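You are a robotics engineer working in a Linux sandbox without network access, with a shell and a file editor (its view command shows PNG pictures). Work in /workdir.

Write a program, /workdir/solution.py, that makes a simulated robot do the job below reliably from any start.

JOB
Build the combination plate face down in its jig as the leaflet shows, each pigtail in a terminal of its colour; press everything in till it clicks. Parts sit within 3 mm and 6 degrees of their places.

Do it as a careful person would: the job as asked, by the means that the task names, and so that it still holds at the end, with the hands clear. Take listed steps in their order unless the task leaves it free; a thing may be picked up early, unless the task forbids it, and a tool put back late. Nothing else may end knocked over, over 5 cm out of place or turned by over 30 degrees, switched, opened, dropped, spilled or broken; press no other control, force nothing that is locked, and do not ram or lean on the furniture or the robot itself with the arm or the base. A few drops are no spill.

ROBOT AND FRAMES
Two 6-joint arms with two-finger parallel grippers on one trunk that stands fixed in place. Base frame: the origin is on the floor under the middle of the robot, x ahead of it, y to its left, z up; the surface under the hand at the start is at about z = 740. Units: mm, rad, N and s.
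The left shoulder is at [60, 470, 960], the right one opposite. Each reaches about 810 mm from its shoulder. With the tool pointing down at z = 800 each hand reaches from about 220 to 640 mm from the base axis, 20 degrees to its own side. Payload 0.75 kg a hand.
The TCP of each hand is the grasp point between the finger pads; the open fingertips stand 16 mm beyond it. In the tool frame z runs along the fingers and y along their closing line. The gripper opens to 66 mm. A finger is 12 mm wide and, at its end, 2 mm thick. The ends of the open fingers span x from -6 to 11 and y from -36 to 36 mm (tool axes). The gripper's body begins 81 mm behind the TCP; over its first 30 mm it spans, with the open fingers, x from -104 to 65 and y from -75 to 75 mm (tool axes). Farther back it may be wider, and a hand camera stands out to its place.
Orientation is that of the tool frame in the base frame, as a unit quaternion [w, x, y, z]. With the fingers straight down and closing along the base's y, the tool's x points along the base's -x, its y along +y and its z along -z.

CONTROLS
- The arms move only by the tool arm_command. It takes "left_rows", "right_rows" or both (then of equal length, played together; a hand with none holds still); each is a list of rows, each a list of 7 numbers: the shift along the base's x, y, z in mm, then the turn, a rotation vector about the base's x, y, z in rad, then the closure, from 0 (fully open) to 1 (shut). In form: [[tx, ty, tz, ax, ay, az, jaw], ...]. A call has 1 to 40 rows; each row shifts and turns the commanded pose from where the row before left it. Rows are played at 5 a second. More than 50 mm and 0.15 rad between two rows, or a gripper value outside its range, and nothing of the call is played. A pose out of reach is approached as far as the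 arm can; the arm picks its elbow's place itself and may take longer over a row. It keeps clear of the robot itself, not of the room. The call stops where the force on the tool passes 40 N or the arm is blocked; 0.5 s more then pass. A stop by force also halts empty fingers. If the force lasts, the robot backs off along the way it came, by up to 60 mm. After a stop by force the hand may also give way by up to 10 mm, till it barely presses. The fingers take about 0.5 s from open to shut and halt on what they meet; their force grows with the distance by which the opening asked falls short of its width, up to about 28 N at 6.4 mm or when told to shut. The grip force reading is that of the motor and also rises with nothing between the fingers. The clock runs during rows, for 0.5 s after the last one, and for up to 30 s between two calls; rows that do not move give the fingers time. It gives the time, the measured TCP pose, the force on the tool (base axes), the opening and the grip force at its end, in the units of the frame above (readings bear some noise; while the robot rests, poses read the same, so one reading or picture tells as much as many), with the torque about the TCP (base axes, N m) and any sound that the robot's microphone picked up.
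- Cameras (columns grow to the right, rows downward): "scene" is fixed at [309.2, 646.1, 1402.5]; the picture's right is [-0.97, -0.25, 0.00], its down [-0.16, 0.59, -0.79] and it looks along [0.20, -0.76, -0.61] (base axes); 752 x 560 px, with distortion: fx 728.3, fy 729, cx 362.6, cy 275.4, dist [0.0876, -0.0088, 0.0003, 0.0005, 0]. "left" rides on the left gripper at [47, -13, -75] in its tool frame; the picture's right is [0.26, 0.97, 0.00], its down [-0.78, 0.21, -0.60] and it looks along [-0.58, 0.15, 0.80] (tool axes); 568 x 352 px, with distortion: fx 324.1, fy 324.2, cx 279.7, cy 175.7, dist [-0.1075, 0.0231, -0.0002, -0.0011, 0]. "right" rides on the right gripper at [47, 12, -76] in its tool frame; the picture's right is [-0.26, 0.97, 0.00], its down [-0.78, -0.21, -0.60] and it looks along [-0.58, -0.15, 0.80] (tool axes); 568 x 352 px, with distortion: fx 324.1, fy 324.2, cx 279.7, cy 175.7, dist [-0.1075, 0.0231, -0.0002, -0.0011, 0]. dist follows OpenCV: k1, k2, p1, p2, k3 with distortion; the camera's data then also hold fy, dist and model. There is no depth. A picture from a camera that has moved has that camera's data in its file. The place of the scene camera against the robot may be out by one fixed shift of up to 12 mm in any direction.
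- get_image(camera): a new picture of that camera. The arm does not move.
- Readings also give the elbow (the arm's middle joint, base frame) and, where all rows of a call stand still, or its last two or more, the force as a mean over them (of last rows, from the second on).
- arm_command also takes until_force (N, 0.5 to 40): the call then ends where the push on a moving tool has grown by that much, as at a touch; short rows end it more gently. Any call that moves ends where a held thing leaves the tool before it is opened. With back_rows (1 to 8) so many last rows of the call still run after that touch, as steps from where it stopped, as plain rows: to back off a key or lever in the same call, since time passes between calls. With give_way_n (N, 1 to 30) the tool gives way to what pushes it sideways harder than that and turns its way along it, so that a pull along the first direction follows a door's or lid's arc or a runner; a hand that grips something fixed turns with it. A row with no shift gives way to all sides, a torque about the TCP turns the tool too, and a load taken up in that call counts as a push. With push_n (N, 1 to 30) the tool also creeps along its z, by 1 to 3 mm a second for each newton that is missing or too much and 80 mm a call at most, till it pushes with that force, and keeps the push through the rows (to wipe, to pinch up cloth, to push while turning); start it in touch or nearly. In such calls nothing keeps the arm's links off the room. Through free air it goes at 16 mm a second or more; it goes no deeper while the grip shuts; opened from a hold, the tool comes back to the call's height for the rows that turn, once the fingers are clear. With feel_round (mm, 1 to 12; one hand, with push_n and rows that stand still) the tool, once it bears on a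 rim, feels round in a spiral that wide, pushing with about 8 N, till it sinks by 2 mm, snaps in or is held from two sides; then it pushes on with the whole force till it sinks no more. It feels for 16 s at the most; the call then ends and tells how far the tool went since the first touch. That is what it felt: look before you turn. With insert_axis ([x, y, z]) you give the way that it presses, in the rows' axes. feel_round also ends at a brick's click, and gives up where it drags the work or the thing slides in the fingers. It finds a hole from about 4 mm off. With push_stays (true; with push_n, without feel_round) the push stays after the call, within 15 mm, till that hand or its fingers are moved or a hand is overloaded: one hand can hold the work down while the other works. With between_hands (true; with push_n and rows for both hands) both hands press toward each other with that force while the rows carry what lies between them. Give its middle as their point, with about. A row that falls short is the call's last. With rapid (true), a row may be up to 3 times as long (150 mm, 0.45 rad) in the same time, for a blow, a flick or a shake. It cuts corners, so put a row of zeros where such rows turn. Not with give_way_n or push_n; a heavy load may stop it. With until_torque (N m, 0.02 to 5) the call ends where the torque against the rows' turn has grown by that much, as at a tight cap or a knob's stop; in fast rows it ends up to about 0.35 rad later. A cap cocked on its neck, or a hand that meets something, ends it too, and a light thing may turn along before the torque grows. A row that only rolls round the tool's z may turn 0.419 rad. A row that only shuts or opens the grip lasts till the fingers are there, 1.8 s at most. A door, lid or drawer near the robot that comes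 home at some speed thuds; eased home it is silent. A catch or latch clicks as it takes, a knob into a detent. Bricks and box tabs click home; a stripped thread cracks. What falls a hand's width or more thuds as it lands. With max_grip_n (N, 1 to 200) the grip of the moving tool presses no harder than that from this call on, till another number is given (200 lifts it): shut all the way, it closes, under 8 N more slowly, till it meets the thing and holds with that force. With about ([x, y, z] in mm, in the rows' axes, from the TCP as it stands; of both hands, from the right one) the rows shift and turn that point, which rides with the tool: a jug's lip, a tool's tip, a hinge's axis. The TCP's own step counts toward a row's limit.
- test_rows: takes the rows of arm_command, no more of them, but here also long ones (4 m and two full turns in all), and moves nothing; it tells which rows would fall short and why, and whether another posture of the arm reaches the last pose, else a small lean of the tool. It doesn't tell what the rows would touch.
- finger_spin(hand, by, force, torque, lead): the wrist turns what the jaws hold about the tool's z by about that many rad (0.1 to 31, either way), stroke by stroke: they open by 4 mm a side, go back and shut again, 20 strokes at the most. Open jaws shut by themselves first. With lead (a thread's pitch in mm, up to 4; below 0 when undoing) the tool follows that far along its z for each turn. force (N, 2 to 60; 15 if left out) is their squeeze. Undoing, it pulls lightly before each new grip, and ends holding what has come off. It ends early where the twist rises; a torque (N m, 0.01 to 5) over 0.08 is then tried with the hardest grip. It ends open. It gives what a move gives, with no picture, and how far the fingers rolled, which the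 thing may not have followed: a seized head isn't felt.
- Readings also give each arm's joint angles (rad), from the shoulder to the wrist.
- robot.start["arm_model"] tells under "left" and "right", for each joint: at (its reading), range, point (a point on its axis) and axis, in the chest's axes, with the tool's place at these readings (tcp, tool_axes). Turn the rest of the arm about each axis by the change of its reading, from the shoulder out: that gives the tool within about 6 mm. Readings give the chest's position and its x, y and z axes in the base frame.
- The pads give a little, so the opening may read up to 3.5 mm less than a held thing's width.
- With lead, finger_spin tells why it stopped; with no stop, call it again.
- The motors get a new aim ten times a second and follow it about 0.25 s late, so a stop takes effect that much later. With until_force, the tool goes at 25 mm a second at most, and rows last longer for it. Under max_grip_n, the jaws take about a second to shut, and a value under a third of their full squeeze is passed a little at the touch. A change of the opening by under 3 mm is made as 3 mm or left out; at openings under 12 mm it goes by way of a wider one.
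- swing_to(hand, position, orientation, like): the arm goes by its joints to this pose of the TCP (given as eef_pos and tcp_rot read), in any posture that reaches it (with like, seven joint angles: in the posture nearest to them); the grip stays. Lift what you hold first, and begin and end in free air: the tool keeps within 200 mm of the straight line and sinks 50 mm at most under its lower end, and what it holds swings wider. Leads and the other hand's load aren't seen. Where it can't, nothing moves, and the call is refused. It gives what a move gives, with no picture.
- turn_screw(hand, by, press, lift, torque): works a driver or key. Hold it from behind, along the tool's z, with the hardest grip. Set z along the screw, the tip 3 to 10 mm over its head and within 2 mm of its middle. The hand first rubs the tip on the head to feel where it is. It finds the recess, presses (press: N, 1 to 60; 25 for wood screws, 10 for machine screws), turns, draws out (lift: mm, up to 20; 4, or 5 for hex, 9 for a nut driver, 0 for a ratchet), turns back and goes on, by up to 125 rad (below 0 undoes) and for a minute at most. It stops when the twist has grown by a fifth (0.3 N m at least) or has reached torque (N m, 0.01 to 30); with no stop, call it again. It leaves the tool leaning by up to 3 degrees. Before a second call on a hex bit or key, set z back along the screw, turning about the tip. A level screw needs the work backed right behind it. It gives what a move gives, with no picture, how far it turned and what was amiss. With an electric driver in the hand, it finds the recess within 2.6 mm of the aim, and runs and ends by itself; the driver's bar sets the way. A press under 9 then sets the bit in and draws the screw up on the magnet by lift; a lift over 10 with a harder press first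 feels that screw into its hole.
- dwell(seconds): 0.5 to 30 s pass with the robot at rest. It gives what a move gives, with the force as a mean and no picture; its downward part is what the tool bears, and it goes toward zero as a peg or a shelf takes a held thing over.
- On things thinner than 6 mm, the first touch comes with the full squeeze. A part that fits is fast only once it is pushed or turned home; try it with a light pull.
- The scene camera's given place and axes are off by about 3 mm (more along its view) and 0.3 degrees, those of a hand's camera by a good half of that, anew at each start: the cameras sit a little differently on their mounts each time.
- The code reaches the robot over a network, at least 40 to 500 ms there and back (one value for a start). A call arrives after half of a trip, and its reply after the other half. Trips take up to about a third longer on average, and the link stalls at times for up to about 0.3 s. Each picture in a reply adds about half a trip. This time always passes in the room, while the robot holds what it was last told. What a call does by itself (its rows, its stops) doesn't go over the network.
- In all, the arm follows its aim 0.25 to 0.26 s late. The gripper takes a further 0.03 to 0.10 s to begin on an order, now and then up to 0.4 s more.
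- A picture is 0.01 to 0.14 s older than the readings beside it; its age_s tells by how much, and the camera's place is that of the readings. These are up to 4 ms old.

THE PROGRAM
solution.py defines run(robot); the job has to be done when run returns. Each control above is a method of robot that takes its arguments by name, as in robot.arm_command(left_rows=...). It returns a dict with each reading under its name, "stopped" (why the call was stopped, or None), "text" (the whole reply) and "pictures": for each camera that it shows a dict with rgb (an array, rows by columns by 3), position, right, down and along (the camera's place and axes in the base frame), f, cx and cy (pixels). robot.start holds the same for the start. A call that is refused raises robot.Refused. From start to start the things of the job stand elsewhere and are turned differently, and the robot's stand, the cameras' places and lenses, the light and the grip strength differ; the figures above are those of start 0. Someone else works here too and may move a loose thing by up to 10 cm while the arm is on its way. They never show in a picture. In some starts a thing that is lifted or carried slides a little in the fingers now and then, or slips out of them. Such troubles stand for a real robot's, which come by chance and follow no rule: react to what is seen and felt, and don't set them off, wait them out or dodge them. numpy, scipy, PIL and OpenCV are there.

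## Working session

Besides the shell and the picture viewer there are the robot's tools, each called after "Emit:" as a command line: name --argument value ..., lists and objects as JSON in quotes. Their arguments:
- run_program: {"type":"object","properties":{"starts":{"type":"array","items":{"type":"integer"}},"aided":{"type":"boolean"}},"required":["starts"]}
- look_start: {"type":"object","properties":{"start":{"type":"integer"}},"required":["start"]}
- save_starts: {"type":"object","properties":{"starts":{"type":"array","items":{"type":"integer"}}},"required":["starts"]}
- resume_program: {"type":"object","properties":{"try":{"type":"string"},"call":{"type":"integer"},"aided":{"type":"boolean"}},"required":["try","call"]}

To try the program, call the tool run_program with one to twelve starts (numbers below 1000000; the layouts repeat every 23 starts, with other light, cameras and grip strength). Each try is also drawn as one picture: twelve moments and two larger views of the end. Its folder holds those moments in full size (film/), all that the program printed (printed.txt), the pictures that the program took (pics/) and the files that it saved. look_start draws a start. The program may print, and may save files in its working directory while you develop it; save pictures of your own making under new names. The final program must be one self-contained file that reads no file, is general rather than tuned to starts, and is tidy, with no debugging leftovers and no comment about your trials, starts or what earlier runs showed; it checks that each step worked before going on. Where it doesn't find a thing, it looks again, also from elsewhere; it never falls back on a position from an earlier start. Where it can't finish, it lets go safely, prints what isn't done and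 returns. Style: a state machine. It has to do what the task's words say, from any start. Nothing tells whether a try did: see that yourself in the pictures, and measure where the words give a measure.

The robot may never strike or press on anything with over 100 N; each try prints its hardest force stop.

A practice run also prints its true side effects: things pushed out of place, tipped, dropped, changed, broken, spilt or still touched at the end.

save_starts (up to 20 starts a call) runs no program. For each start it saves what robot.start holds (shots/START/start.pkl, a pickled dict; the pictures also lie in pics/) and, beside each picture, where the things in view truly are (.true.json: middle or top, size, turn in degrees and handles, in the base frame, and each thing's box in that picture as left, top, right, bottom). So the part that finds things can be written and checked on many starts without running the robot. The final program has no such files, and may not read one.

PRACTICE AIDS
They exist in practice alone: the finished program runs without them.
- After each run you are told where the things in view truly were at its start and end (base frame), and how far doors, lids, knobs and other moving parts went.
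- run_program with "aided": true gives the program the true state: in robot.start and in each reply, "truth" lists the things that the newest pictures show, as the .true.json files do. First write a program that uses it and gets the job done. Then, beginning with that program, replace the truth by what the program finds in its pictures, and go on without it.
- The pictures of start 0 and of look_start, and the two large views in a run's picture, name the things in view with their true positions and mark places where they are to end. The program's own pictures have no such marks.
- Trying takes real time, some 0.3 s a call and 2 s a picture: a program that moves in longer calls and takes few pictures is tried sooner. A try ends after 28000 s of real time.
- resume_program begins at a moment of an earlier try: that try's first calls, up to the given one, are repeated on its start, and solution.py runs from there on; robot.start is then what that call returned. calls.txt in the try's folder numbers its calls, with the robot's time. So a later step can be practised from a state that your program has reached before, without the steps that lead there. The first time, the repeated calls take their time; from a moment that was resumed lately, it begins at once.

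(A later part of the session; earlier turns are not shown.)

View /workdir/v/h.png

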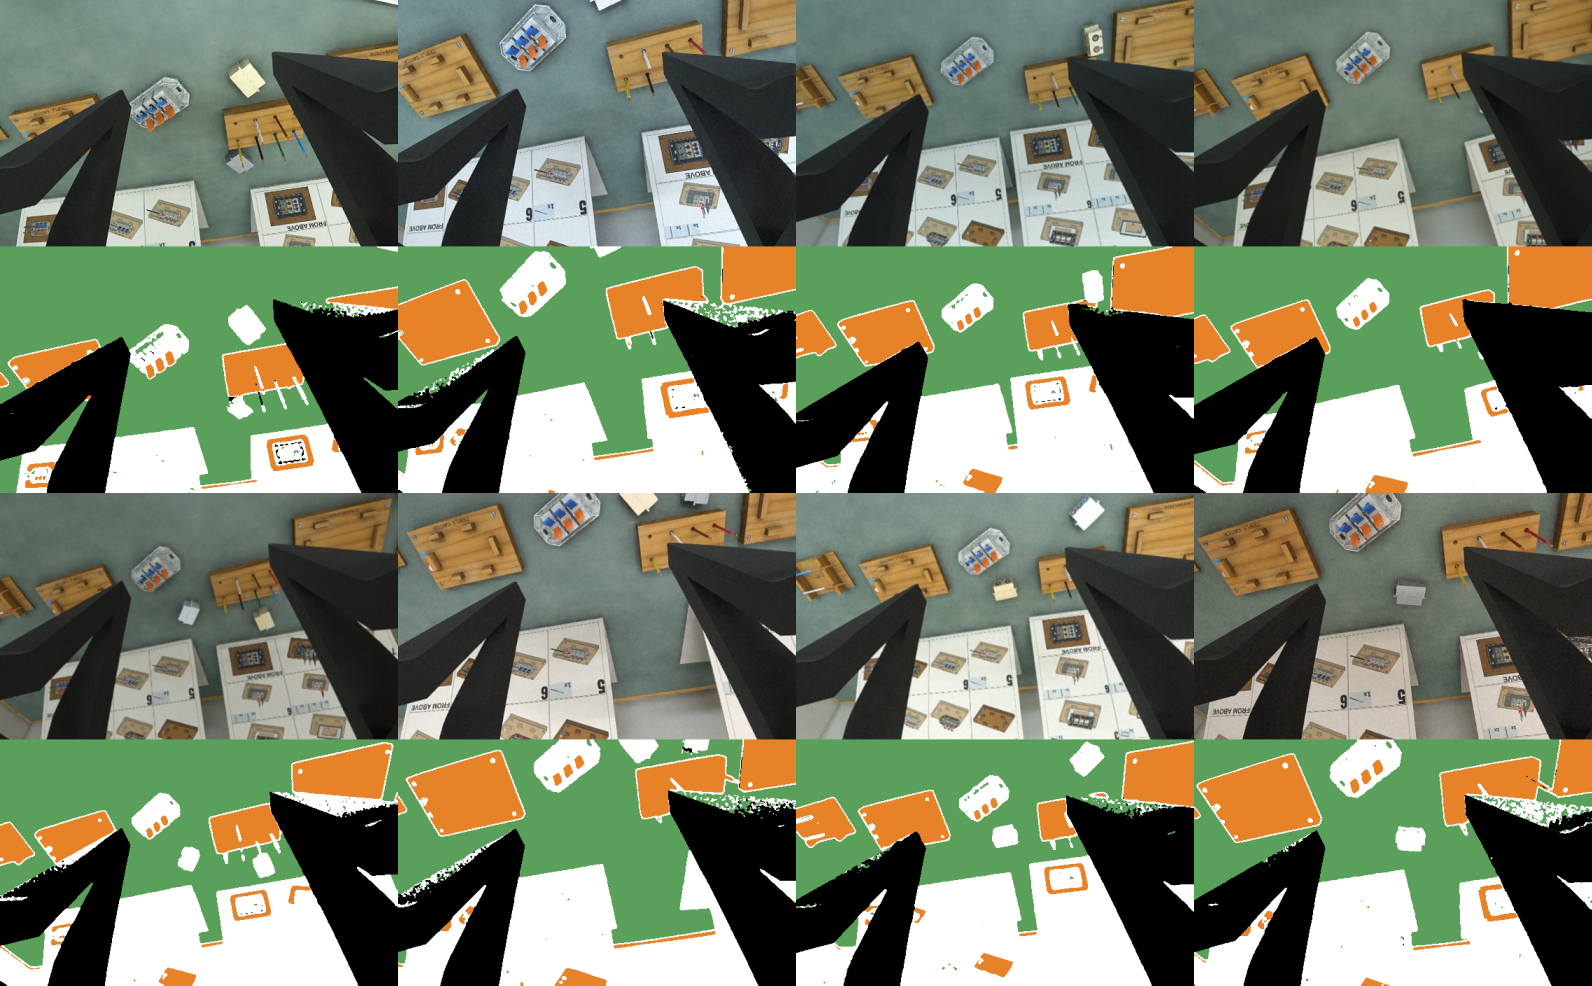

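```bash
cd /workdir && wc -l src/*.py *.py && cat src/10_geometry.py src/20_arm.py
```

```text
   192 src/10_geometry.py
   121 src/20_arm.py
   204 src/30_vision.py
    68 src/32_colours.py
   136 src/35_shapes.py
   221 src/40_motion.py
   137 src/50_plan.py
   119 src/60_bench.py
     7 a.py
    19 an1.py
    27 an10.py
    34 an2.py
     9 an3.py
    10 an4.py
    11 an5.py
    10 an6.py
    19 an7.py
    20 an8.py
    37 an9.py
    87 base.py
     9 c1.py
    84 dev.py
     4 dev2.py
     9 e1.py
    23 e10.py
    47 e11.py
    29 e12.py
    21 e13.py
    23 e2.py
    17 e3.py
    29 e4.py
     7 e5.py
    41 e6.py
    25 e7.py
    17 e8.py
    15 e9.py
    83 exp.py
    27 feas.py
    21 feas2.py
    14 geo.py
    12 h1.py
     9 h2.py
    18 h3.py
    17 lay.py
     6 models_dev.py
    12 sheet.py
  1256 solution.py
     8 t1.py
    11 t2.py
    10 t3.py
  3392 total
import itertools
import math

import cv2
import numpy as np
from scipy import ndimage
from scipy.spatial import ConvexHull
from scipy.spatial.transform import Rotation

# ---------------------------------------------------------------------------
# Geometry. Poses are 4 x 4 matrices, lengths mm, angles rad.
# ---------------------------------------------------------------------------

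DEG = math.pi / 180
UP = np.array([0.0, 0.0, 1.0])
DOWN = np.diag([-1.0, 1.0, -1.0])
TABLE_Z = 740.0


def unit(v):
    v = np.asarray(v, float)
    return v / np.linalg.norm(v, axis=-1, keepdims=True)


def wrap(angle):
    return (angle + math.pi) % (2 * math.pi) - math.pi


def rot(vector):
    return cv2.Rodrigues(np.asarray(vector, float))[0]


def rot_x(a):
    c, s = math.cos(a), math.sin(a)
    return np.array([[1, 0, 0], [0, c, -s], [0, s, c]])


def rot_y(a):
    c, s = math.cos(a), math.sin(a)
    return np.array([[c, 0, s], [0, 1, 0], [-s, 0, c]])


def rot_z(a):
    c, s = math.cos(a), math.sin(a)
    return np.array([[c, -s, 0], [s, c, 0], [0, 0, 1]])


def rotvec(matrix):
    return Rotation.from_matrix(matrix).as_rotvec()


def pose(position=(0, 0, 0), rotation=None):
    T = np.eye(4)
    T[:3, 3] = position
    if rotation is not None:
        T[:3, :3] = rotation
    return T


def inverse(T):
    return pose(-T[:3, :3].T @ T[:3, 3], T[:3, :3].T)


def apply(T, points):
    return np.asarray(points, float) @ T[:3, :3].T + T[:3, 3]


def shifted(T, shift):
    return pose(T[:3, 3] + shift, T[:3, :3])


def nudged(T, twist):
    """T shifted by twist[:3] and turned about its own origin by twist[3:]."""
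    return pose(T[:3, 3] + twist[:3], rot(twist[3:]) @ T[:3, :3])


def difference(A, B):
    """The twist for which nudged(B, twist) is A."""
    return np.r_[A[:3, 3] - B[:3, 3], rotvec(A[:3, :3] @ B[:3, :3].T)]


def heading(vector):
    return math.atan2(vector[1], vector[0])


def tilt_of(T):
    return math.acos(np.clip(T[2, 2], -1, 1))


def box(x0, x1, y0, y1, z0, z1):
    return np.array(list(itertools.product((x0, x1), (y0, y1), (z0, z1))), float)


def mirrored(solids, *axes):
    """The solids with their mirror images across the given axes."""
    for axis in axes:
        flip = np.where(np.arange(3) == axis, -1, 1)
        solids = solids + [s * flip for s in solids]
    return solids


def circle(centre, radius, count=20):
    a = np.linspace(0, 2 * math.pi, count + 1)
    return np.asarray(centre, float) + radius * np.c_[np.cos(a), np.sin(a), 0 * a]


class Shape:
    """A rigid thing: convex solids, plus lines drawn on them.

    It holds sample points along every edge that a camera could see.
    """

    def __init__(self, solids, lines=(), spacing=2.0):
        self.solids = self.bulk = [np.asarray(s, float) for s in solids]
        self.corners = np.vstack(self.solids)
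        hulls = [ConvexHull(s) for s in self.solids]
        faces = [np.unique(h.equations.round(6), axis=0) for h in hulls]
        most = max(len(f) for f in faces)
        self.planes = np.array([np.vstack([f] + [f[:1]] * (most - len(f))) for f in faces])
        points, tangents = self._sample([e for h in hulls for e in self._creases(h)], spacing)
        real = self._is_crease(points, tangents)
        points, tangents = points[real], tangents[real]
        if len(lines):
            drawn = self._sample([e for line in lines for e in zip(line[:-1], line[1:])], spacing)
            points, tangents = np.vstack([points, drawn[0]]), np.vstack([tangents, drawn[1]])
        self.points, self.tangents = points, tangents

    @staticmethod
    def _creases(hull):
        for i, neighbours in enumerate(hull.neighbors):
            for k, j in enumerate(neighbours):
                if j > i and hull.equations[i, :3] @ hull.equations[j, :3] < 0.95:
                    yield hull.points[np.delete(hull.simplices[i], k)]

    @staticmethod
    def _sample(segments, spacing):
        points, tangents = [], []
        for a, b in segments:
            count = max(1, round(np.linalg.norm(b - a) / spacing))
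            points.append(a + np.outer((np.arange(count) + 0.5) / count, b - a))
            tangents.append(np.tile(unit(b - a), (count, 1)))
        return np.vstack(points), np.vstack(tangents)

    def _is_crease(self, points, tangents):
        u = unit(np.cross(tangents, [0.31, 0.52, 0.79]))
        v = np.cross(tangents, u)
        filled = sum(self.clearance(points + 0.2 * (math.cos(a) * u + math.sin(a) * v)) < 0
                     for a in np.arange(16) * math.pi / 8)
        return (filled != 8) & (filled != 16)

    def outline(self, eye):
        """Points and tangents of the edges that may show from this eye."""
        return self.points, self.tangents

    def clearance(self, points):
        """Roughly how far each point lies outside the shape."""
        height = np.einsum('sfk,nk->nsf', self.planes[..., :3], points) + self.planes[..., 3]
        return height.max(2).min(1)

    def hides(self, eye, points):
        """Whether the shape stands between the eye and each point."""
        rays = points - eye
        rays *= 1 - 0.4 / np.linalg.norm(rays, axis=1, keepdims=True)
        slope = np.einsum('sfk,nk->nsf', self.planes[..., :3], rays)
        height = self.planes[..., :3] @ eye + self.planes[..., 3] + 0.03
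        crossing = -height / np.where(np.abs(slope) < 1e-9, 1e-9, slope)
        enter = np.where(slope < 0, crossing, 0).max(2)
        leave = np.where(slope >= 0, crossing, 1).min(2)
        return (np.maximum(enter, 0) < np.minimum(leave, 1)).any(1)


class Rod(Shape):
    """A round rod along z, in sections (from, to, radius). Its outline depends on the eye."""

    def __init__(self, sections):
        super().__init__([np.vstack([circle((0, 0, z), 0.5 * r, 6)[:-1] for z in (z0 + 0.5, z1 - 0.5)])
                          for z0, z1, r in sections])
        self.sections = sections
        self.bulk = [np.vstack([circle((0, 0, z), r, 8)[:-1] for z in (z0, z1)]) for z0, z1, r in sections]
        self.corners = np.vstack(self.bulk)

    def outline(self, eye):
        toward = unit([eye[0], eye[1], 0])
        across = np.cross(UP, toward)
        sides = [(z0 * UP + k * r * across, z1 * UP + k * r * across) for z0, z1, r in self.sections for k in (-1, 1)]
        ends = []
        for z0, z1, r in self.sections:
            for z, outward in ((z0, -1), (z1, 1)):
                if not any(a <= z + outward * 0.1 <= b and wider > r for a, b, wider in self.sections):
                    rim = z * UP - 0.8 * r * toward * np.sign((eye[2] - z) * outward)
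                    ends.append((rim - 0.6 * r * across, rim + 0.6 * r * across))
        return [np.vstack(pair) for pair in zip(self._sample(sides, 1.5), self._sample(ends, 0.3))]


# ---------------------------------------------------------------------------
# The arms' kinematics and the hand's shape.
# ---------------------------------------------------------------------------

UPPER_ARM = np.array([59.55, 0.0, 300.0])
FOREARM = 300.0
HAND = 199.72
REACH = 599.0
JOINT_MIN = np.array([-1.2, -1.7, 0.2, -2.6, 0.2, -2.95])
JOINT_MAX = np.array([2.6, 1.15, 2.9, 2.6, 2.1, 2.95])
WRIST_TO_TOOL = rot_y(math.pi / 2)
FULL_OPENING = 66.0


class Chain:
    """Kinematics of one six-joint arm; the left one mirrors the right."""

    def __init__(self, side):
        self.sign = 1.0 if side == 'right' else -1.0
        self.shoulder = np.array([60.0, -470.0 * self.sign, 960.0])

    def links(self, q):
        """The tool's pose, the six joint axes and a point on each."""
        g = self.sign
        upper = rot_z(g * q[0]) @ rot_y(q[1])
        lower = upper @ rot_y(q[2] - math.pi / 2)
        hand = lower @ rot_x(g * q[3]) @ rot_y(q[4])
        elbow = self.shoulder + upper @ UPPER_ARM
        wrist = elbow + lower[:, 0] * FOREARM
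        tool = pose(wrist + hand[:, 0] * HAND, hand @ rot_x(g * q[5]) @ WRIST_TO_TOOL)
        axes = np.array([g * UP, upper[:, 1], upper[:, 1], g * lower[:, 0], hand[:, 1], g * hand[:, 0]])
        return tool, axes, np.array([self.shoulder, self.shoulder, elbow, wrist, wrist, wrist])

    def tool(self, q):
        return self.links(q)[0]

    def jacobian(self, q, point=None):
        """Twist of the hand, taken at a point, per unit of each joint."""
        tool, axes, points = self.links(q)
        point = tool[:3, 3] if point is None else point
        return np.vstack([np.cross(axes, point - points).T, axes.T])

    def joints(self, T):
        """Joint angles for one tool pose or a stack of them, and the wrist's distance from the shoulder."""
        wrist = T[..., :3, 3] - T[..., :3, 2] * HAND - self.shoulder
        upper, bend = np.linalg.norm(UPPER_ARM), math.atan2(UPPER_ARM[0], UPPER_ARM[2])
        distance = np.linalg.norm(wrist, axis=-1)
        d = np.clip(distance, 50.0, upper + FOREARM - 0.01)
        waist = np.arctan2(wrist[..., 1], wrist[..., 0])
        shoulder = (np.arccos(wrist[..., 2] / distance) - bend
                    - np.arccos((upper ** 2 + d * d - FOREARM ** 2) / (2 * upper * d)))
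        elbow = math.pi + bend - np.arccos((upper ** 2 + FOREARM ** 2 - d * d) / (2 * upper * FOREARM))
        lower = Rotation.from_euler('ZY', np.stack([waist, shoulder + elbow - math.pi / 2], -1).reshape(-1, 2))
        M = lower.inv().as_matrix().reshape(T[..., :3, :3].shape) @ T[..., :3, :3] @ WRIST_TO_TOOL.T
        twist, roll = np.arctan2(M[..., 1, 0], -M[..., 2, 0]), np.arctan2(M[..., 0, 1], M[..., 0, 2])
        pitch = np.arccos(np.clip(M[..., 0, 0], -1, 1))
        g = self.sign
        return np.stack([g * waist, shoulder, elbow, g * twist, pitch, g * roll], -1), distance

    def weight_torques(self, q):
        """About what torque, in N m, the arm's own weight puts on each joint."""
        tool, axes, points = self.links(q)
        masses = ((0.8, (points[1] + points[2]) / 2, 2), (0.7, (points[2] + points[3]) / 2, 3),
                  (0.9, apply(tool, [0, 0, -120]), 6))
        return sum(kg * 9.81e-3 * (np.cross(centre - points, -UP) * axes).sum(1) * (np.arange(6) < carriers)
                   for kg, centre, carriers in masses)


def finger(opening):
    """The two fingers in the tool frame, as convex solids."""
    taper = [box(-2.3 - 0.215 * d, 7.3 + 0.228 * d, 0, 1.2 + 0.4 * d, 16 - d, 16 - d) for d in range(0, 81, 10)]
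    knuckle = [(21, -41), (26, -46), (29.5, -50.7), (31, -54.8), (30, -58.5), (25, -63), (18, -67), (10, -50)]
    parts = [np.vstack(pair) for pair in zip(taper[:-1], taper[1:])]
    parts += [prism(knuckle, y, y + 9) for y in (0, 9, 18)]
    return mirrored([p + [0, opening / 2, 0] for p in parts], 1)


def surface(solids, spacing):
    """Points spread over the faces of convex solids."""
    points = []
    for solid in solids:
        for a, b, c in solid[ConvexHull(solid).simplices]:
            n = math.ceil(2 * max(np.linalg.norm([b - a, c - a, c - b], axis=1)) / spacing)
            points += [a + (b - a) * i / n + (c - a) * j / n for i in range(n + 1) for j in range(n + 1 - i)]
    points = np.array(points)
    kept = np.unique(np.round(points / spacing), axis=0, return_index=True)[1]
    return np.unique(np.vstack([points[kept]] + list(solids)), axis=0)


def prism(outline, y0, y1):
    """A solid with this outline in x and z."""
    return np.array([(x, y, z) for x, z in outline for y in (y0, y1)], float)


def finger_slice(near, far):
    """The room that one finger takes between two distances from its tip."""
    return np.vstack([box(-np.clip(2.3 + 0.37 * d, 4.5, 27), max(10.5, 7.3 + 0.228 * d), 0, min(2 + 0.44 * d, 27),
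                          16 - d, 16 - d) for d in (near, far)])


TIP = np.array([3.0, 0.0, 16.0])
TIP_HALF_WIDTH = 7.5
FINGERTIP = [finger_slice(0, 14), finger_slice(14, 30)]
FINGER_BACK = [finger_slice(30, 56),
               prism([(-24, -40), (21, -40), (30, -53), (30, -58), (18, -75), (-18, -75), (-27, -55)], 0, 27)]
HAND_BODY = [box(-18, 18, -74, 74, -100, -75), box(-40, 34, -36, 36, -235, -95),
             prism([(-104, -93), (-62, -112), (-40, -112), (-40, -134), (-75, -140), (-113, -117)], -22, 22),
             prism([(30, -84), (52, -70), (64, -82), (53, -94), (30, -94)], -24, 24)]
HAND_POINTS = [surface(FINGERTIP, 3), surface(FINGER_BACK, 6), surface(HAND_BODY, 8)]


def hand_solids(opening):
    return HAND_BODY + mirrored([solid + [0, opening / 2, 0] for solid in FINGERTIP + FINGER_BACK], 1)


def hand_points(opening):
    """Points on the fingertips, and on the rest of a hand with this opening."""
    tips, backs = (np.vstack(mirrored([points + [0, opening / 2, 0]], 1)) for points in HAND_POINTS[:2])
    return tips, np.vstack([backs, HAND_POINTS[2]])
```

```bash
cd /workdir && cat src/30_vision.py src/32_colours.py src/35_shapes.py
```

```text
# ---------------------------------------------------------------------------
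# Pictures, and fitting a shape's edges to them.
# ---------------------------------------------------------------------------

OPPONENT = np.array([[0.33, 0.34, 0.33], [0.9, -0.9, 0.0], [0.35, 0.35, -0.7]], np.float32)


def sample(image, uv):
    """The image, interpolated at an array of pixel positions."""
    uv = np.asarray(uv, np.float32)
    flat = uv.reshape(-1, 2)
    flat = np.vstack([flat, np.zeros((-len(flat) % 256, 2), np.float32)]).reshape(-1, 256, 2)
    values = cv2.remap(image, flat, None, cv2.INTER_LINEAR, borderMode=cv2.BORDER_REPLICATE)
    values = values.reshape((-1,) + image.shape[2:])[:uv.size // 2]
    return values.reshape(uv.shape[:-1] + image.shape[2:])


class View:
    """One picture, with its camera's lens and pose."""

    def __init__(self, picture):
        self.rgb = np.asarray(picture['rgb'], np.float32)
        self.focal = np.array([picture['f'], picture.get('fy', picture['f'])])
        self.centre = np.array([picture['cx'], picture['cy']])
        self.dist = np.array(picture.get('dist', [0] * 5), float)
        axes = np.array([picture['right'], picture['down'], picture['along']], float).T
        self.T = pose(picture['position'], Rotation.from_matrix(axes).as_matrix())
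        self.size = np.array(self.rgb.shape[1::-1])
        self.free = np.zeros(self.rgb.shape[:2], np.uint8)
        self.free[3:-3, 3:-3] = 1
        level = np.percentile(self.rgb[::4, ::4, 1], 70)
        self.soft = cv2.GaussianBlur(self.rgb, (0, 0), 1.0)
        smooth = cv2.GaussianBlur(self.rgb, (0, 0), 0.7) @ OPPONENT.T * (150 / max(level, 30))
        self.dx = cv2.Sobel(smooth, cv2.CV_32F, 1, 0, scale=0.125)
        self.dy = cv2.Sobel(smooth, cv2.CV_32F, 0, 1, scale=0.125)

    def pixels(self, local):
        """Pixel positions of points given in the camera's frame."""
        xy = local[..., :2] / np.maximum(local[..., 2:], 1.0)
        xy = np.clip(xy, -3, 3)
        k1, k2, p1, p2, k3 = self.dist
        x, y = xy[..., 0], xy[..., 1]
        r2 = np.minimum(x * x + y * y, 2.0)
        radial = 1 + r2 * (k1 + r2 * (k2 + r2 * k3))
        bent = np.stack([x * radial + 2 * p1 * x * y + p2 * (r2 + 2 * x * x),
                         y * radial + 2 * p2 * x * y + p1 * (r2 + 2 * y * y)], -1)
        return bent * self.focal + self.centre

    def project(self, points):
        return self.pixels(apply(inverse(self.T), points))

    def rays(self, uv):
        K = np.array([[self.focal[0], 0, self.centre[0]], [0, self.focal[1], self.centre[1]], [0, 0, 1]])
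        xy = cv2.undistortPoints(np.asarray(uv, float).reshape(-1, 1, 2), K, self.dist).reshape(-1, 2)
        return unit(np.c_[xy, np.ones(len(xy))]) @ self.T[:3, :3].T

    def on_level(self, uv, z):
        rays = self.rays(uv)
        return self.T[:3, 3] + rays * ((z - self.T[2, 3]) / np.minimum(rays[:, 2:], -1e-3))

    def is_free(self, uv):
        ij = np.clip(np.rint(uv), 0, self.size - 1).astype(int)
        return self.free[ij[..., 1], ij[..., 0]] > 0

    def silhouette(self, solids, T):
        mask = np.zeros_like(self.free)
        to_camera = inverse(self.T) @ T
        for solid in solids:
            local = apply(to_camera, solid)
            if local[:, 2].min() > 5:
                outline = cv2.convexHull(np.rint(self.pixels(local) * 8).astype(np.int32))
                cv2.fillConvexPoly(mask, outline, 1, shift=3)
        return mask

    def cover(self, solids, T, margin=3):
        """Leave out the pixels behind these solids."""
        kernel = np.ones((2 * margin + 1,) * 2, np.uint8)
        self.free[cv2.dilate(self.silhouette(solids, T), kernel) > 0] = 0

    def contrast(self, uv, normals):
        """Strength of an edge across the given normals, per pixel."""
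        across = sample(self.dx, uv) * normals[..., :1] + sample(self.dy, uv) * normals[..., 1:]
        return np.linalg.norm(across, axis=-1) * self.is_free(uv)


class Edges:
    """The edge points of a shape that one view can see."""

    def __init__(self, view, shape, T, others=()):
        self.view = view
        eye = view.T[:3, 3]
        points, tangents = shape.outline(apply(inverse(T), eye))
        world = apply(T, points)
        seen = view.is_free(view.project(world)) & (apply(inverse(view.T), world)[:, 2] > 20)
        for other, place in [(shape, T)] + list(others):
            into = inverse(place)
            seen[seen] = ~other.hides(apply(into, eye), apply(into, world[seen]))
        self.points, self.tangents = points[seen], tangents[seen]

    def __len__(self):
        return len(self.points)

    def project(self, T):
        """Pixel positions, normals, and how many pixels of edge each point stands for."""
        local = inverse(self.view.T) @ T
        uv = self.view.pixels(apply(local, self.points))
        along = self.view.pixels(apply(local, self.points + self.tangents)) - uv
        length = np.linalg.norm(along, axis=1) + 1e-9
        return uv, along[:, ::-1] * [1, -1] / length[:, None], np.minimum(length / 2, 1.0)

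    def best_shift(self, T, reach):
        """The shift of the picture, within reach pixels, that puts the most contrast on the edges, and its merit."""
        uv, normals, weight = self.project(T)
        every = slice(None, None, max(1, len(uv) // 250))
        uv, normals, weight = uv[every], normals[every], weight[every]
        steps = np.arange(-reach, reach + 0.1, 1.0 if reach < 10 else 1.5)
        shifts = np.stack(np.meshgrid(steps, steps), -1).reshape(-1, 2)
        contrast = self.view.contrast(uv + shifts[:, None], normals[None])
        merit = (contrast / (contrast + 6)) @ weight / weight.sum() * (1 - 0.08 * (shifts ** 2).sum(1) / reach ** 2)
        return shifts[np.argmax(merit)], merit.max()

    def match(self, T, reach):
        """For each point: offset to the nearest strong edge along its normal, and a weight."""
        uv, normals, weight = self.project(T)
        steps = np.arange(-reach - 0.5, reach + 0.6, 0.5)
        probes = uv[:, None] + steps[:, None] * normals[:, None]
        side = normals[:, None, ::-1] * [1, -1]
        contrast = sum(self.view.contrast(probes + k * side, normals[:, None]) for k in (-1, 0, 1)) / 3
        left, mid, right = contrast[:, :-2], contrast[:, 1:-1], contrast[:, 2:]
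        peak = (mid >= left) & (mid > right) & (np.minimum(left, right) > 0)
        strength = np.where(peak, mid ** 2 / (mid ** 2 + 25), 0)
        best = np.argmax(strength * np.exp(-(steps[1:-1] / reach) ** 2), 1)
        left, mid, right, strength = (a[np.arange(len(uv)), best] for a in (left, mid, right, strength))
        fine = np.clip(0.25 * (right - left) / np.maximum(2 * mid - left - right, 1e-6), -0.25, 0.25)
        return steps[1:-1][best] + fine, strength, weight, normals

    def slopes(self, T, normals):
        """Pixels moved along the normals per unit of each component of a twist of T."""
        into = inverse(self.view.T)
        arms = self.points @ T[:3, :3].T
        local = apply(into, arms + T[:3, 3])
        uv = self.view.pixels(local)
        moved = [((self.view.pixels(local + 0.1 * axis) - uv) * normals).sum(1) * 10 for axis in into[:3, :3].T]
        linear = np.stack(moved, 1)
        return np.hstack([linear, np.cross(arms, linear)])


class Fit:
    """A pose found in pictures: its information matrix and the share of edges that agree."""

    def __init__(self, T, information, support, count):
        self.T, self.information, self.support, self.count = T, information, support, count


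def spread(shift, turn, height=None, yaw=None):
    """Information matrix of a pose that is known to about so many mm and degrees."""
    sigma = [shift, shift, height or shift, turn * DEG, turn * DEG, (yaw or turn) * DEG]
    return np.diag(1 / np.square(sigma))


def fit_shape(views, shape, guess, prior, others=(), reaches=(5, 3.5, 2.5, 2, 1.5, 1.5)):
    """Refine the pose of a shape by its edges, starting from guess and held near it by prior."""
    T = guess
    information, support, count = np.zeros((6, 6)), 0.0, 0.0
    for step, reach in enumerate(reaches):
        if step % 2 == 0:
            seen = [e for e in (Edges(v, shape, T, others) for v in views) if len(e) >= 5]
        if not seen:
            return Fit(T, np.zeros((6, 6)), 0.0, 0.0)
        matches = [e.match(T, reach) for e in seen]
        J = np.vstack([e.slopes(T, m[3]) for e, m in zip(seen, matches)])
        offset, strength, weight = (np.concatenate([m[k] for m in matches]) for k in range(3))
        twist = np.zeros(6)
        for scale in (reach, reach / 2, reach / 3):
            miss = offset - J @ twist
            trust = strength * weight / (1 + (miss / scale) ** 2) ** 2
            information = J.T @ (J * trust[:, None])
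            twist = np.linalg.solve(information + prior, J.T @ (trust * offset) - prior @ difference(T, guess))
        T = nudged(T, twist)
        count = weight.sum()
        support = (strength * weight * (np.abs(offset - J @ twist) < 1.0)).sum() / count
    return Fit(T, information, support, count)


def search_shape(views, shape, guesses, prior, reach, others=(), kept=5):
    """Fits of a shape, best first, from rough guesses that may be out by reach mm."""
    ranked = []
    for T in guesses:
        H, g, score = prior.copy(), np.zeros(6), 0.0
        for view in views:
            edges = Edges(view, shape, T, others)
            if len(edges) >= 10:
                shift, merit = edges.best_shift(T, reach * view.focal[0] / np.linalg.norm(view.T[:3, 3] - T[:3, 3]))
                normals = edges.project(T)[1]
                J = edges.slopes(T, normals)[:, :3]
                H[:3, :3] += J.T @ J / 50
                g[:3] += J.T @ (normals @ shift) / 50
                score += merit
        ranked.append((score, nudged(T, np.linalg.solve(H, g))))
    ranked.sort(key=lambda entry: -entry[0])
    fits = [fit_shape(views, shape, T, prior, others, (8, 6, 4, 3, 2, 2, 1.5, 1.5)) for _, T in ranked[:kept]]
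    return sorted(fits, key=lambda fit: -fit.support)


# ---------------------------------------------------------------------------
# Colours, and maps of the table made from them.
# ---------------------------------------------------------------------------

CELL = 2
MAP_ORIGIN = np.array([100, -700])
MAP_SIZE = (860, 1400)
GRID = np.moveaxis(np.mgrid[:MAP_SIZE[0]:CELL, :MAP_SIZE[1]:CELL], 0, -1) + MAP_ORIGIN
WORK_AREA = (np.abs(GRID[..., 0] - 470) < 260) & (np.abs(GRID[..., 1]) < 500)
TABLE, WOOD, DARK, PALE = range(4)


def tones(rgb):
    """Brightness, redness and blueness, as logarithms."""
    r, g, b = np.moveaxis(np.log(np.asarray(rgb) + 4), -1, 0)
    return np.stack([g, r - g, b - g], -1)


def from_above(view, image, z, region=np.s_[:, :]):
    """An image of this view laid on the map at a level, and where the view sees that level."""
    cells = GRID[region]
    local = apply(inverse(view.T), np.concatenate([cells, np.full(cells.shape[:2] + (1,), z)], -1))
    uv = view.pixels(local)
    return sample(image, uv), view.is_free(uv) & (local[..., 2] > 0.5 * np.linalg.norm(local, axis=-1))


def table_tone(view):
    """The tone of the table in this view: that of its commonest greenish hue."""
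    values, seen = from_above(view, tones(view.soft), TABLE_Z)
    values = values[seen & WORK_AREA & (values[..., 1] < 0) & (values[..., 0] > 3.6)]
    if len(values) < 100:
        return np.array([5.0, -0.15, -0.07])
    centre = np.median(values, 0)
    for _ in range(5):
        near = np.linalg.norm(values[:, 1:] - centre[1:], axis=1)
        centre = np.median(values[near <= np.percentile(near, 40)], 0)
    return centre


def surfaces(view):
    """For each pixel, how much it looks like the table, wood, something dark or something pale."""
    light, red, blue = np.moveaxis(tones(view.soft) - table_tone(view), -1, 0)
    dark = light < -0.85
    wood = (red > 0.25) & (red - blue > 0.55) & (red < 1.2) & (light > -1.6)
    table = (np.hypot(red, blue) < 0.09) & ~dark & (light < 0.45)
    return np.stack([table, wood, dark & ~wood, ~(table | wood | dark)], -1).astype(np.float32)


def rectangles(layers, yaw):
    """A kernel on the map's grid from nested rectangles (half width, half length, weight), outermost first."""
    radius = math.ceil(math.hypot(*layers[0][:2]) / CELL)
    offsets = np.moveaxis(np.mgrid[-radius:radius + 1, -radius:radius + 1], 0, -1) * CELL @ rot_z(yaw)[:2, :2]
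    ring = sum((np.abs(offsets) <= layer[:2]).all(-1).astype(int) for layer in layers)
    return sum((ring == k + 1) * layer[2] / (ring == k + 1).sum() for k, layer in enumerate(layers)).astype(np.float32)


def best_places(evidence, layers, yaws, count, apart=40):
    """Where nested rectangles match a map best: (score, pose on the table), best first."""
    scores = np.array([cv2.filter2D(evidence, -1, rectangles(layers, yaw), borderType=cv2.BORDER_CONSTANT)
                       for yaw in yaws])
    best, places = np.where(WORK_AREA, scores.max(0), -np.inf), []
    for _ in range(count):
        i, j = np.unravel_index(np.argmax(best), best.shape)
        places.append((best[i, j], pose([*GRID[i, j], TABLE_Z], rot_z(yaws[np.argmax(scores[:, i, j])]))))
        best[np.linalg.norm(GRID - GRID[i, j], axis=-1) < apart] = -np.inf
    return places


# ---------------------------------------------------------------------------
# The things of the job, each in its own frame, and the ways to hold them.
# ---------------------------------------------------------------------------

JIG_TOP = TABLE_Z + 17.5
BLOCK_TOP = TABLE_Z + 22
HOLE_DEPTH = 12.0
BLOCK_HOLES = np.array([(x, y, 0.0) for x in (18, -18) for y in (48, 16, -16, -48)])
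WIRE_LENGTH, WIRE_RADIUS, BARE_END = 76.0, 1.75, 11.0
PLATE_FLOOR = 2.0
MODULE_HEIGHT = 34.0
SLOT_PITCH = 23.7


def jig_shape():
    """Origin: the middle of the board's top; y along its length."""
    section = [(0, 0), (10, 0), (10, 9.7), (2.3, 9.7), (0, 4.5)]
    side = np.array([(40.1 + u, y, z) for u, z in section for y in (30, 54)])
    end = np.array([(x, 59.75 + u, z) for u, z in section for x in (-22, 22)])
    return Shape([box(-62, 62, -85, 85, -16, 0)] + mirrored([side], 0, 1) + mirrored([end], 1),
                 mirrored([circle((52, 77, 2.4), 3.5, 12)], 0, 1))


def plate_shape():
    """Origin: the middle of its face; y along its length."""
    sides = [box(23.3, 39.5, -59, 59, 0, PLATE_FLOOR), box(37.3, 39.5, -59, 59, 0, 8.7)]
    ends = [box(-39.5, 39.5, 36.1, 59, 0, PLATE_FLOOR), box(-39.5, 39.5, 56.8, 59, 0, 8.7)]
    return Shape(mirrored(sides, 0) + mirrored(ends, 1))


def frame_shape():
    """Origin: the middle of its flat side; y along its length."""
    def collar(inner, outer):
        return [(inner, 0), (outer, 0), (outer, 15.8), (inner + 1.3, 15.8), (inner, 12.8)]

    sides = [box(22.7, 36.5, -56, 56, 0, 2.5), box(35.3, 36.5, -56, 56, 0, 5.2),
             np.array([(x, y, z) for x, z in collar(22.7, 26.5) for y in (-38.5, 38.5)])]
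    ends = [box(-36.5, 36.5, 35.1, 56, 0, 2.5), box(-36.5, 36.5, 54.8, 56, 0, 5.2), box(-23, 23, 11.5, 12.3, 0, 14),
            np.array([(x, y, z) for y, z in collar(35.1, 38.5) for x in (-23, 23)])]
    return Shape(mirrored(sides, 0) + mirrored(ends, 1), mirrored([circle((22, 48.9, 2.5), 3.3, 10)], 0, 1))


def module_shape():
    """Origin: the middle of its face; x along its length, z toward the terminals."""
    body = np.array([(s * x, y, z) for x, z in ((21.1, 0), (22.6, 1.5), (22.6, 18))
                     for s in (-1, 1) for y in (-10.6, 10.6)])
    return Shape([body, box(-25.5, 25.5, -10.6, 10.6, 17.8, 20.3), box(-20.1, 20.1, -10.3, 10.3, 20, MODULE_HEIGHT)],
                 spacing=1.5)


JIG = jig_shape()
BLOCK = Shape([box(-36, 36, -64, 64, -22, 0)], [circle(hole, 3.2, 8) for hole in BLOCK_HOLES])
X_AXIS, Y_AXIS, _ = np.eye(3)


class Grip:
    """A pose of the tool on a part, in the part's frame."""

    def __init__(self, T, width, opening, fits, cost):
        self.T, self.width, self.opening, self.fits, self.cost = T, width, opening, fits, cost


def grips(centre, closing, up, width, leans, depth, side=99.0, spare=7.0, fits=-1, cost=0.0, most=8.0):
    """Grips that close on centre, leaning from up about the closing line, each both ways round.

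    The fingertips go as far past the centre as depth (against up) and side allow.
    Those that lean by no more than fits degrees serve to fit the part.
    """
    found = []
    for lean in leans:
        sine, cosine = abs(math.sin(lean * DEG)), abs(math.cos(lean * DEG))
        past = min((depth - TIP_HALF_WIDTH * sine) / max(cosine, 1e-3),
                   (side - TIP_HALF_WIDTH * cosine) / max(sine, 1e-3), most)
        along = -rot(closing * lean * DEG) @ up
        for y in (closing, -closing):
            R = np.c_[np.cross(y, along), y, along]
            T = pose(centre + along * past - R @ TIP, R)
            found.append(Grip(T, width, min(width + 2 * spare, FULL_OPENING), abs(lean) <= fits, cost))
    return found


class Kind:
    """A kind of part: its shape, its grips, and the ways it rests on a table (poses with the table at z = 0)."""

    def __init__(self, shape, holds, rests):
        self.shape, self.grips = shape, holds
        self.centre = (shape.corners.min(0) + shape.corners.max(0)) / 2
        self.radius = np.linalg.norm(shape.corners - self.centre, axis=1).max()
        self.points = surface(shape.bulk, 5)
        turned = [pose(rotation=R) @ pose(-self.centre) for R in rests]
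        self.rests = [shifted(T, -apply(T, shape.corners)[:, 2].min() * UP) for T in turned]


def plate_kind():
    leans, holds = range(-40, 41, 5), []
    for s in (-1, 1):
        holds += grips([s * 38.4, 0, 6], X_AXIS, UP, 2.2, leans, 3.4, fits=40)
        holds += grips([0, s * 57.9, 6], Y_AXIS, UP, 2.2, leans, 3.4, cost=1.0)
    return Kind(plate_shape(), holds, [np.eye(3)])


def frame_kind():
    leans = range(-40, 41, 5)
    holds = grips([0, 0, 12], X_AXIS, UP, 53, leans, 6.2, fits=40)
    for s in (-1, 1):
        holds += grips([0, s * 36.8, 12], Y_AXIS, UP, 3.4, leans, 6.2, cost=1.0)
    return Kind(frame_shape(), holds, [np.eye(3)])


def module_kind():
    holds = grips([0, 0, 28.6], X_AXIS, UP, 40, range(-90, 91, 5), 7.6, 8.5, fits=35)
    holds += grips([0, 0, 8], X_AXIS, -UP, 45, range(-90, 91, 10), 8.5, 8.5, cost=0.3)
    for s in (-1, 1):
        flat, leans = s * Y_AXIS, range(-50, 51, 5)
        holds += grips([0, 0, 17], UP, flat, MODULE_HEIGHT, leans, 8.5, spare=9, cost=0.3)
        holds += grips([0, 0, 17], Y_AXIS, s * UP, 21, range(-90, 91, 15), 12, spare=9, cost=0.3)
        for x in (-10, 0, 10):
            holds += grips([x, s * 3, 17], UP, flat, MODULE_HEIGHT, leans, 8.5, spare=10, cost=1.5, most=0)
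        holds += grips([0, s * 3, 28.6], X_AXIS, flat, 40, range(0, s * 51, s * 5), 8.5, spare=10, cost=1.5, most=0)
        holds += grips([0, s * 3, 9], X_AXIS, flat, 45, range(0, -s * 51, -s * 5), 8.5, spare=10, cost=1.5, most=0)
    return Kind(module_shape(), holds, [np.eye(3), rot_x(90 * DEG), rot_x(-90 * DEG)])


def wire_kind():
    """Origin: the end that goes into the terminal; z along it."""
    shape = Rod([(0, BARE_END, 1.05), (BARE_END, WIRE_LENGTH - BARE_END, WIRE_RADIUS),
                 (WIRE_LENGTH - BARE_END, WIRE_LENGTH, 1.05)])
    holds = []
    for height, cost in ((42, 0.0), (50, 0.15), (58, 0.4)):
        holds += grips([0, 0, height], Y_AXIS, UP, 3.5, range(0, 51, 5), 12, spare=5.5, fits=50, cost=cost)
    return Kind(shape, holds, [])


PLATE, FRAME, MODULE, WIRE = plate_kind(), frame_kind(), module_kind(), wire_kind()
```

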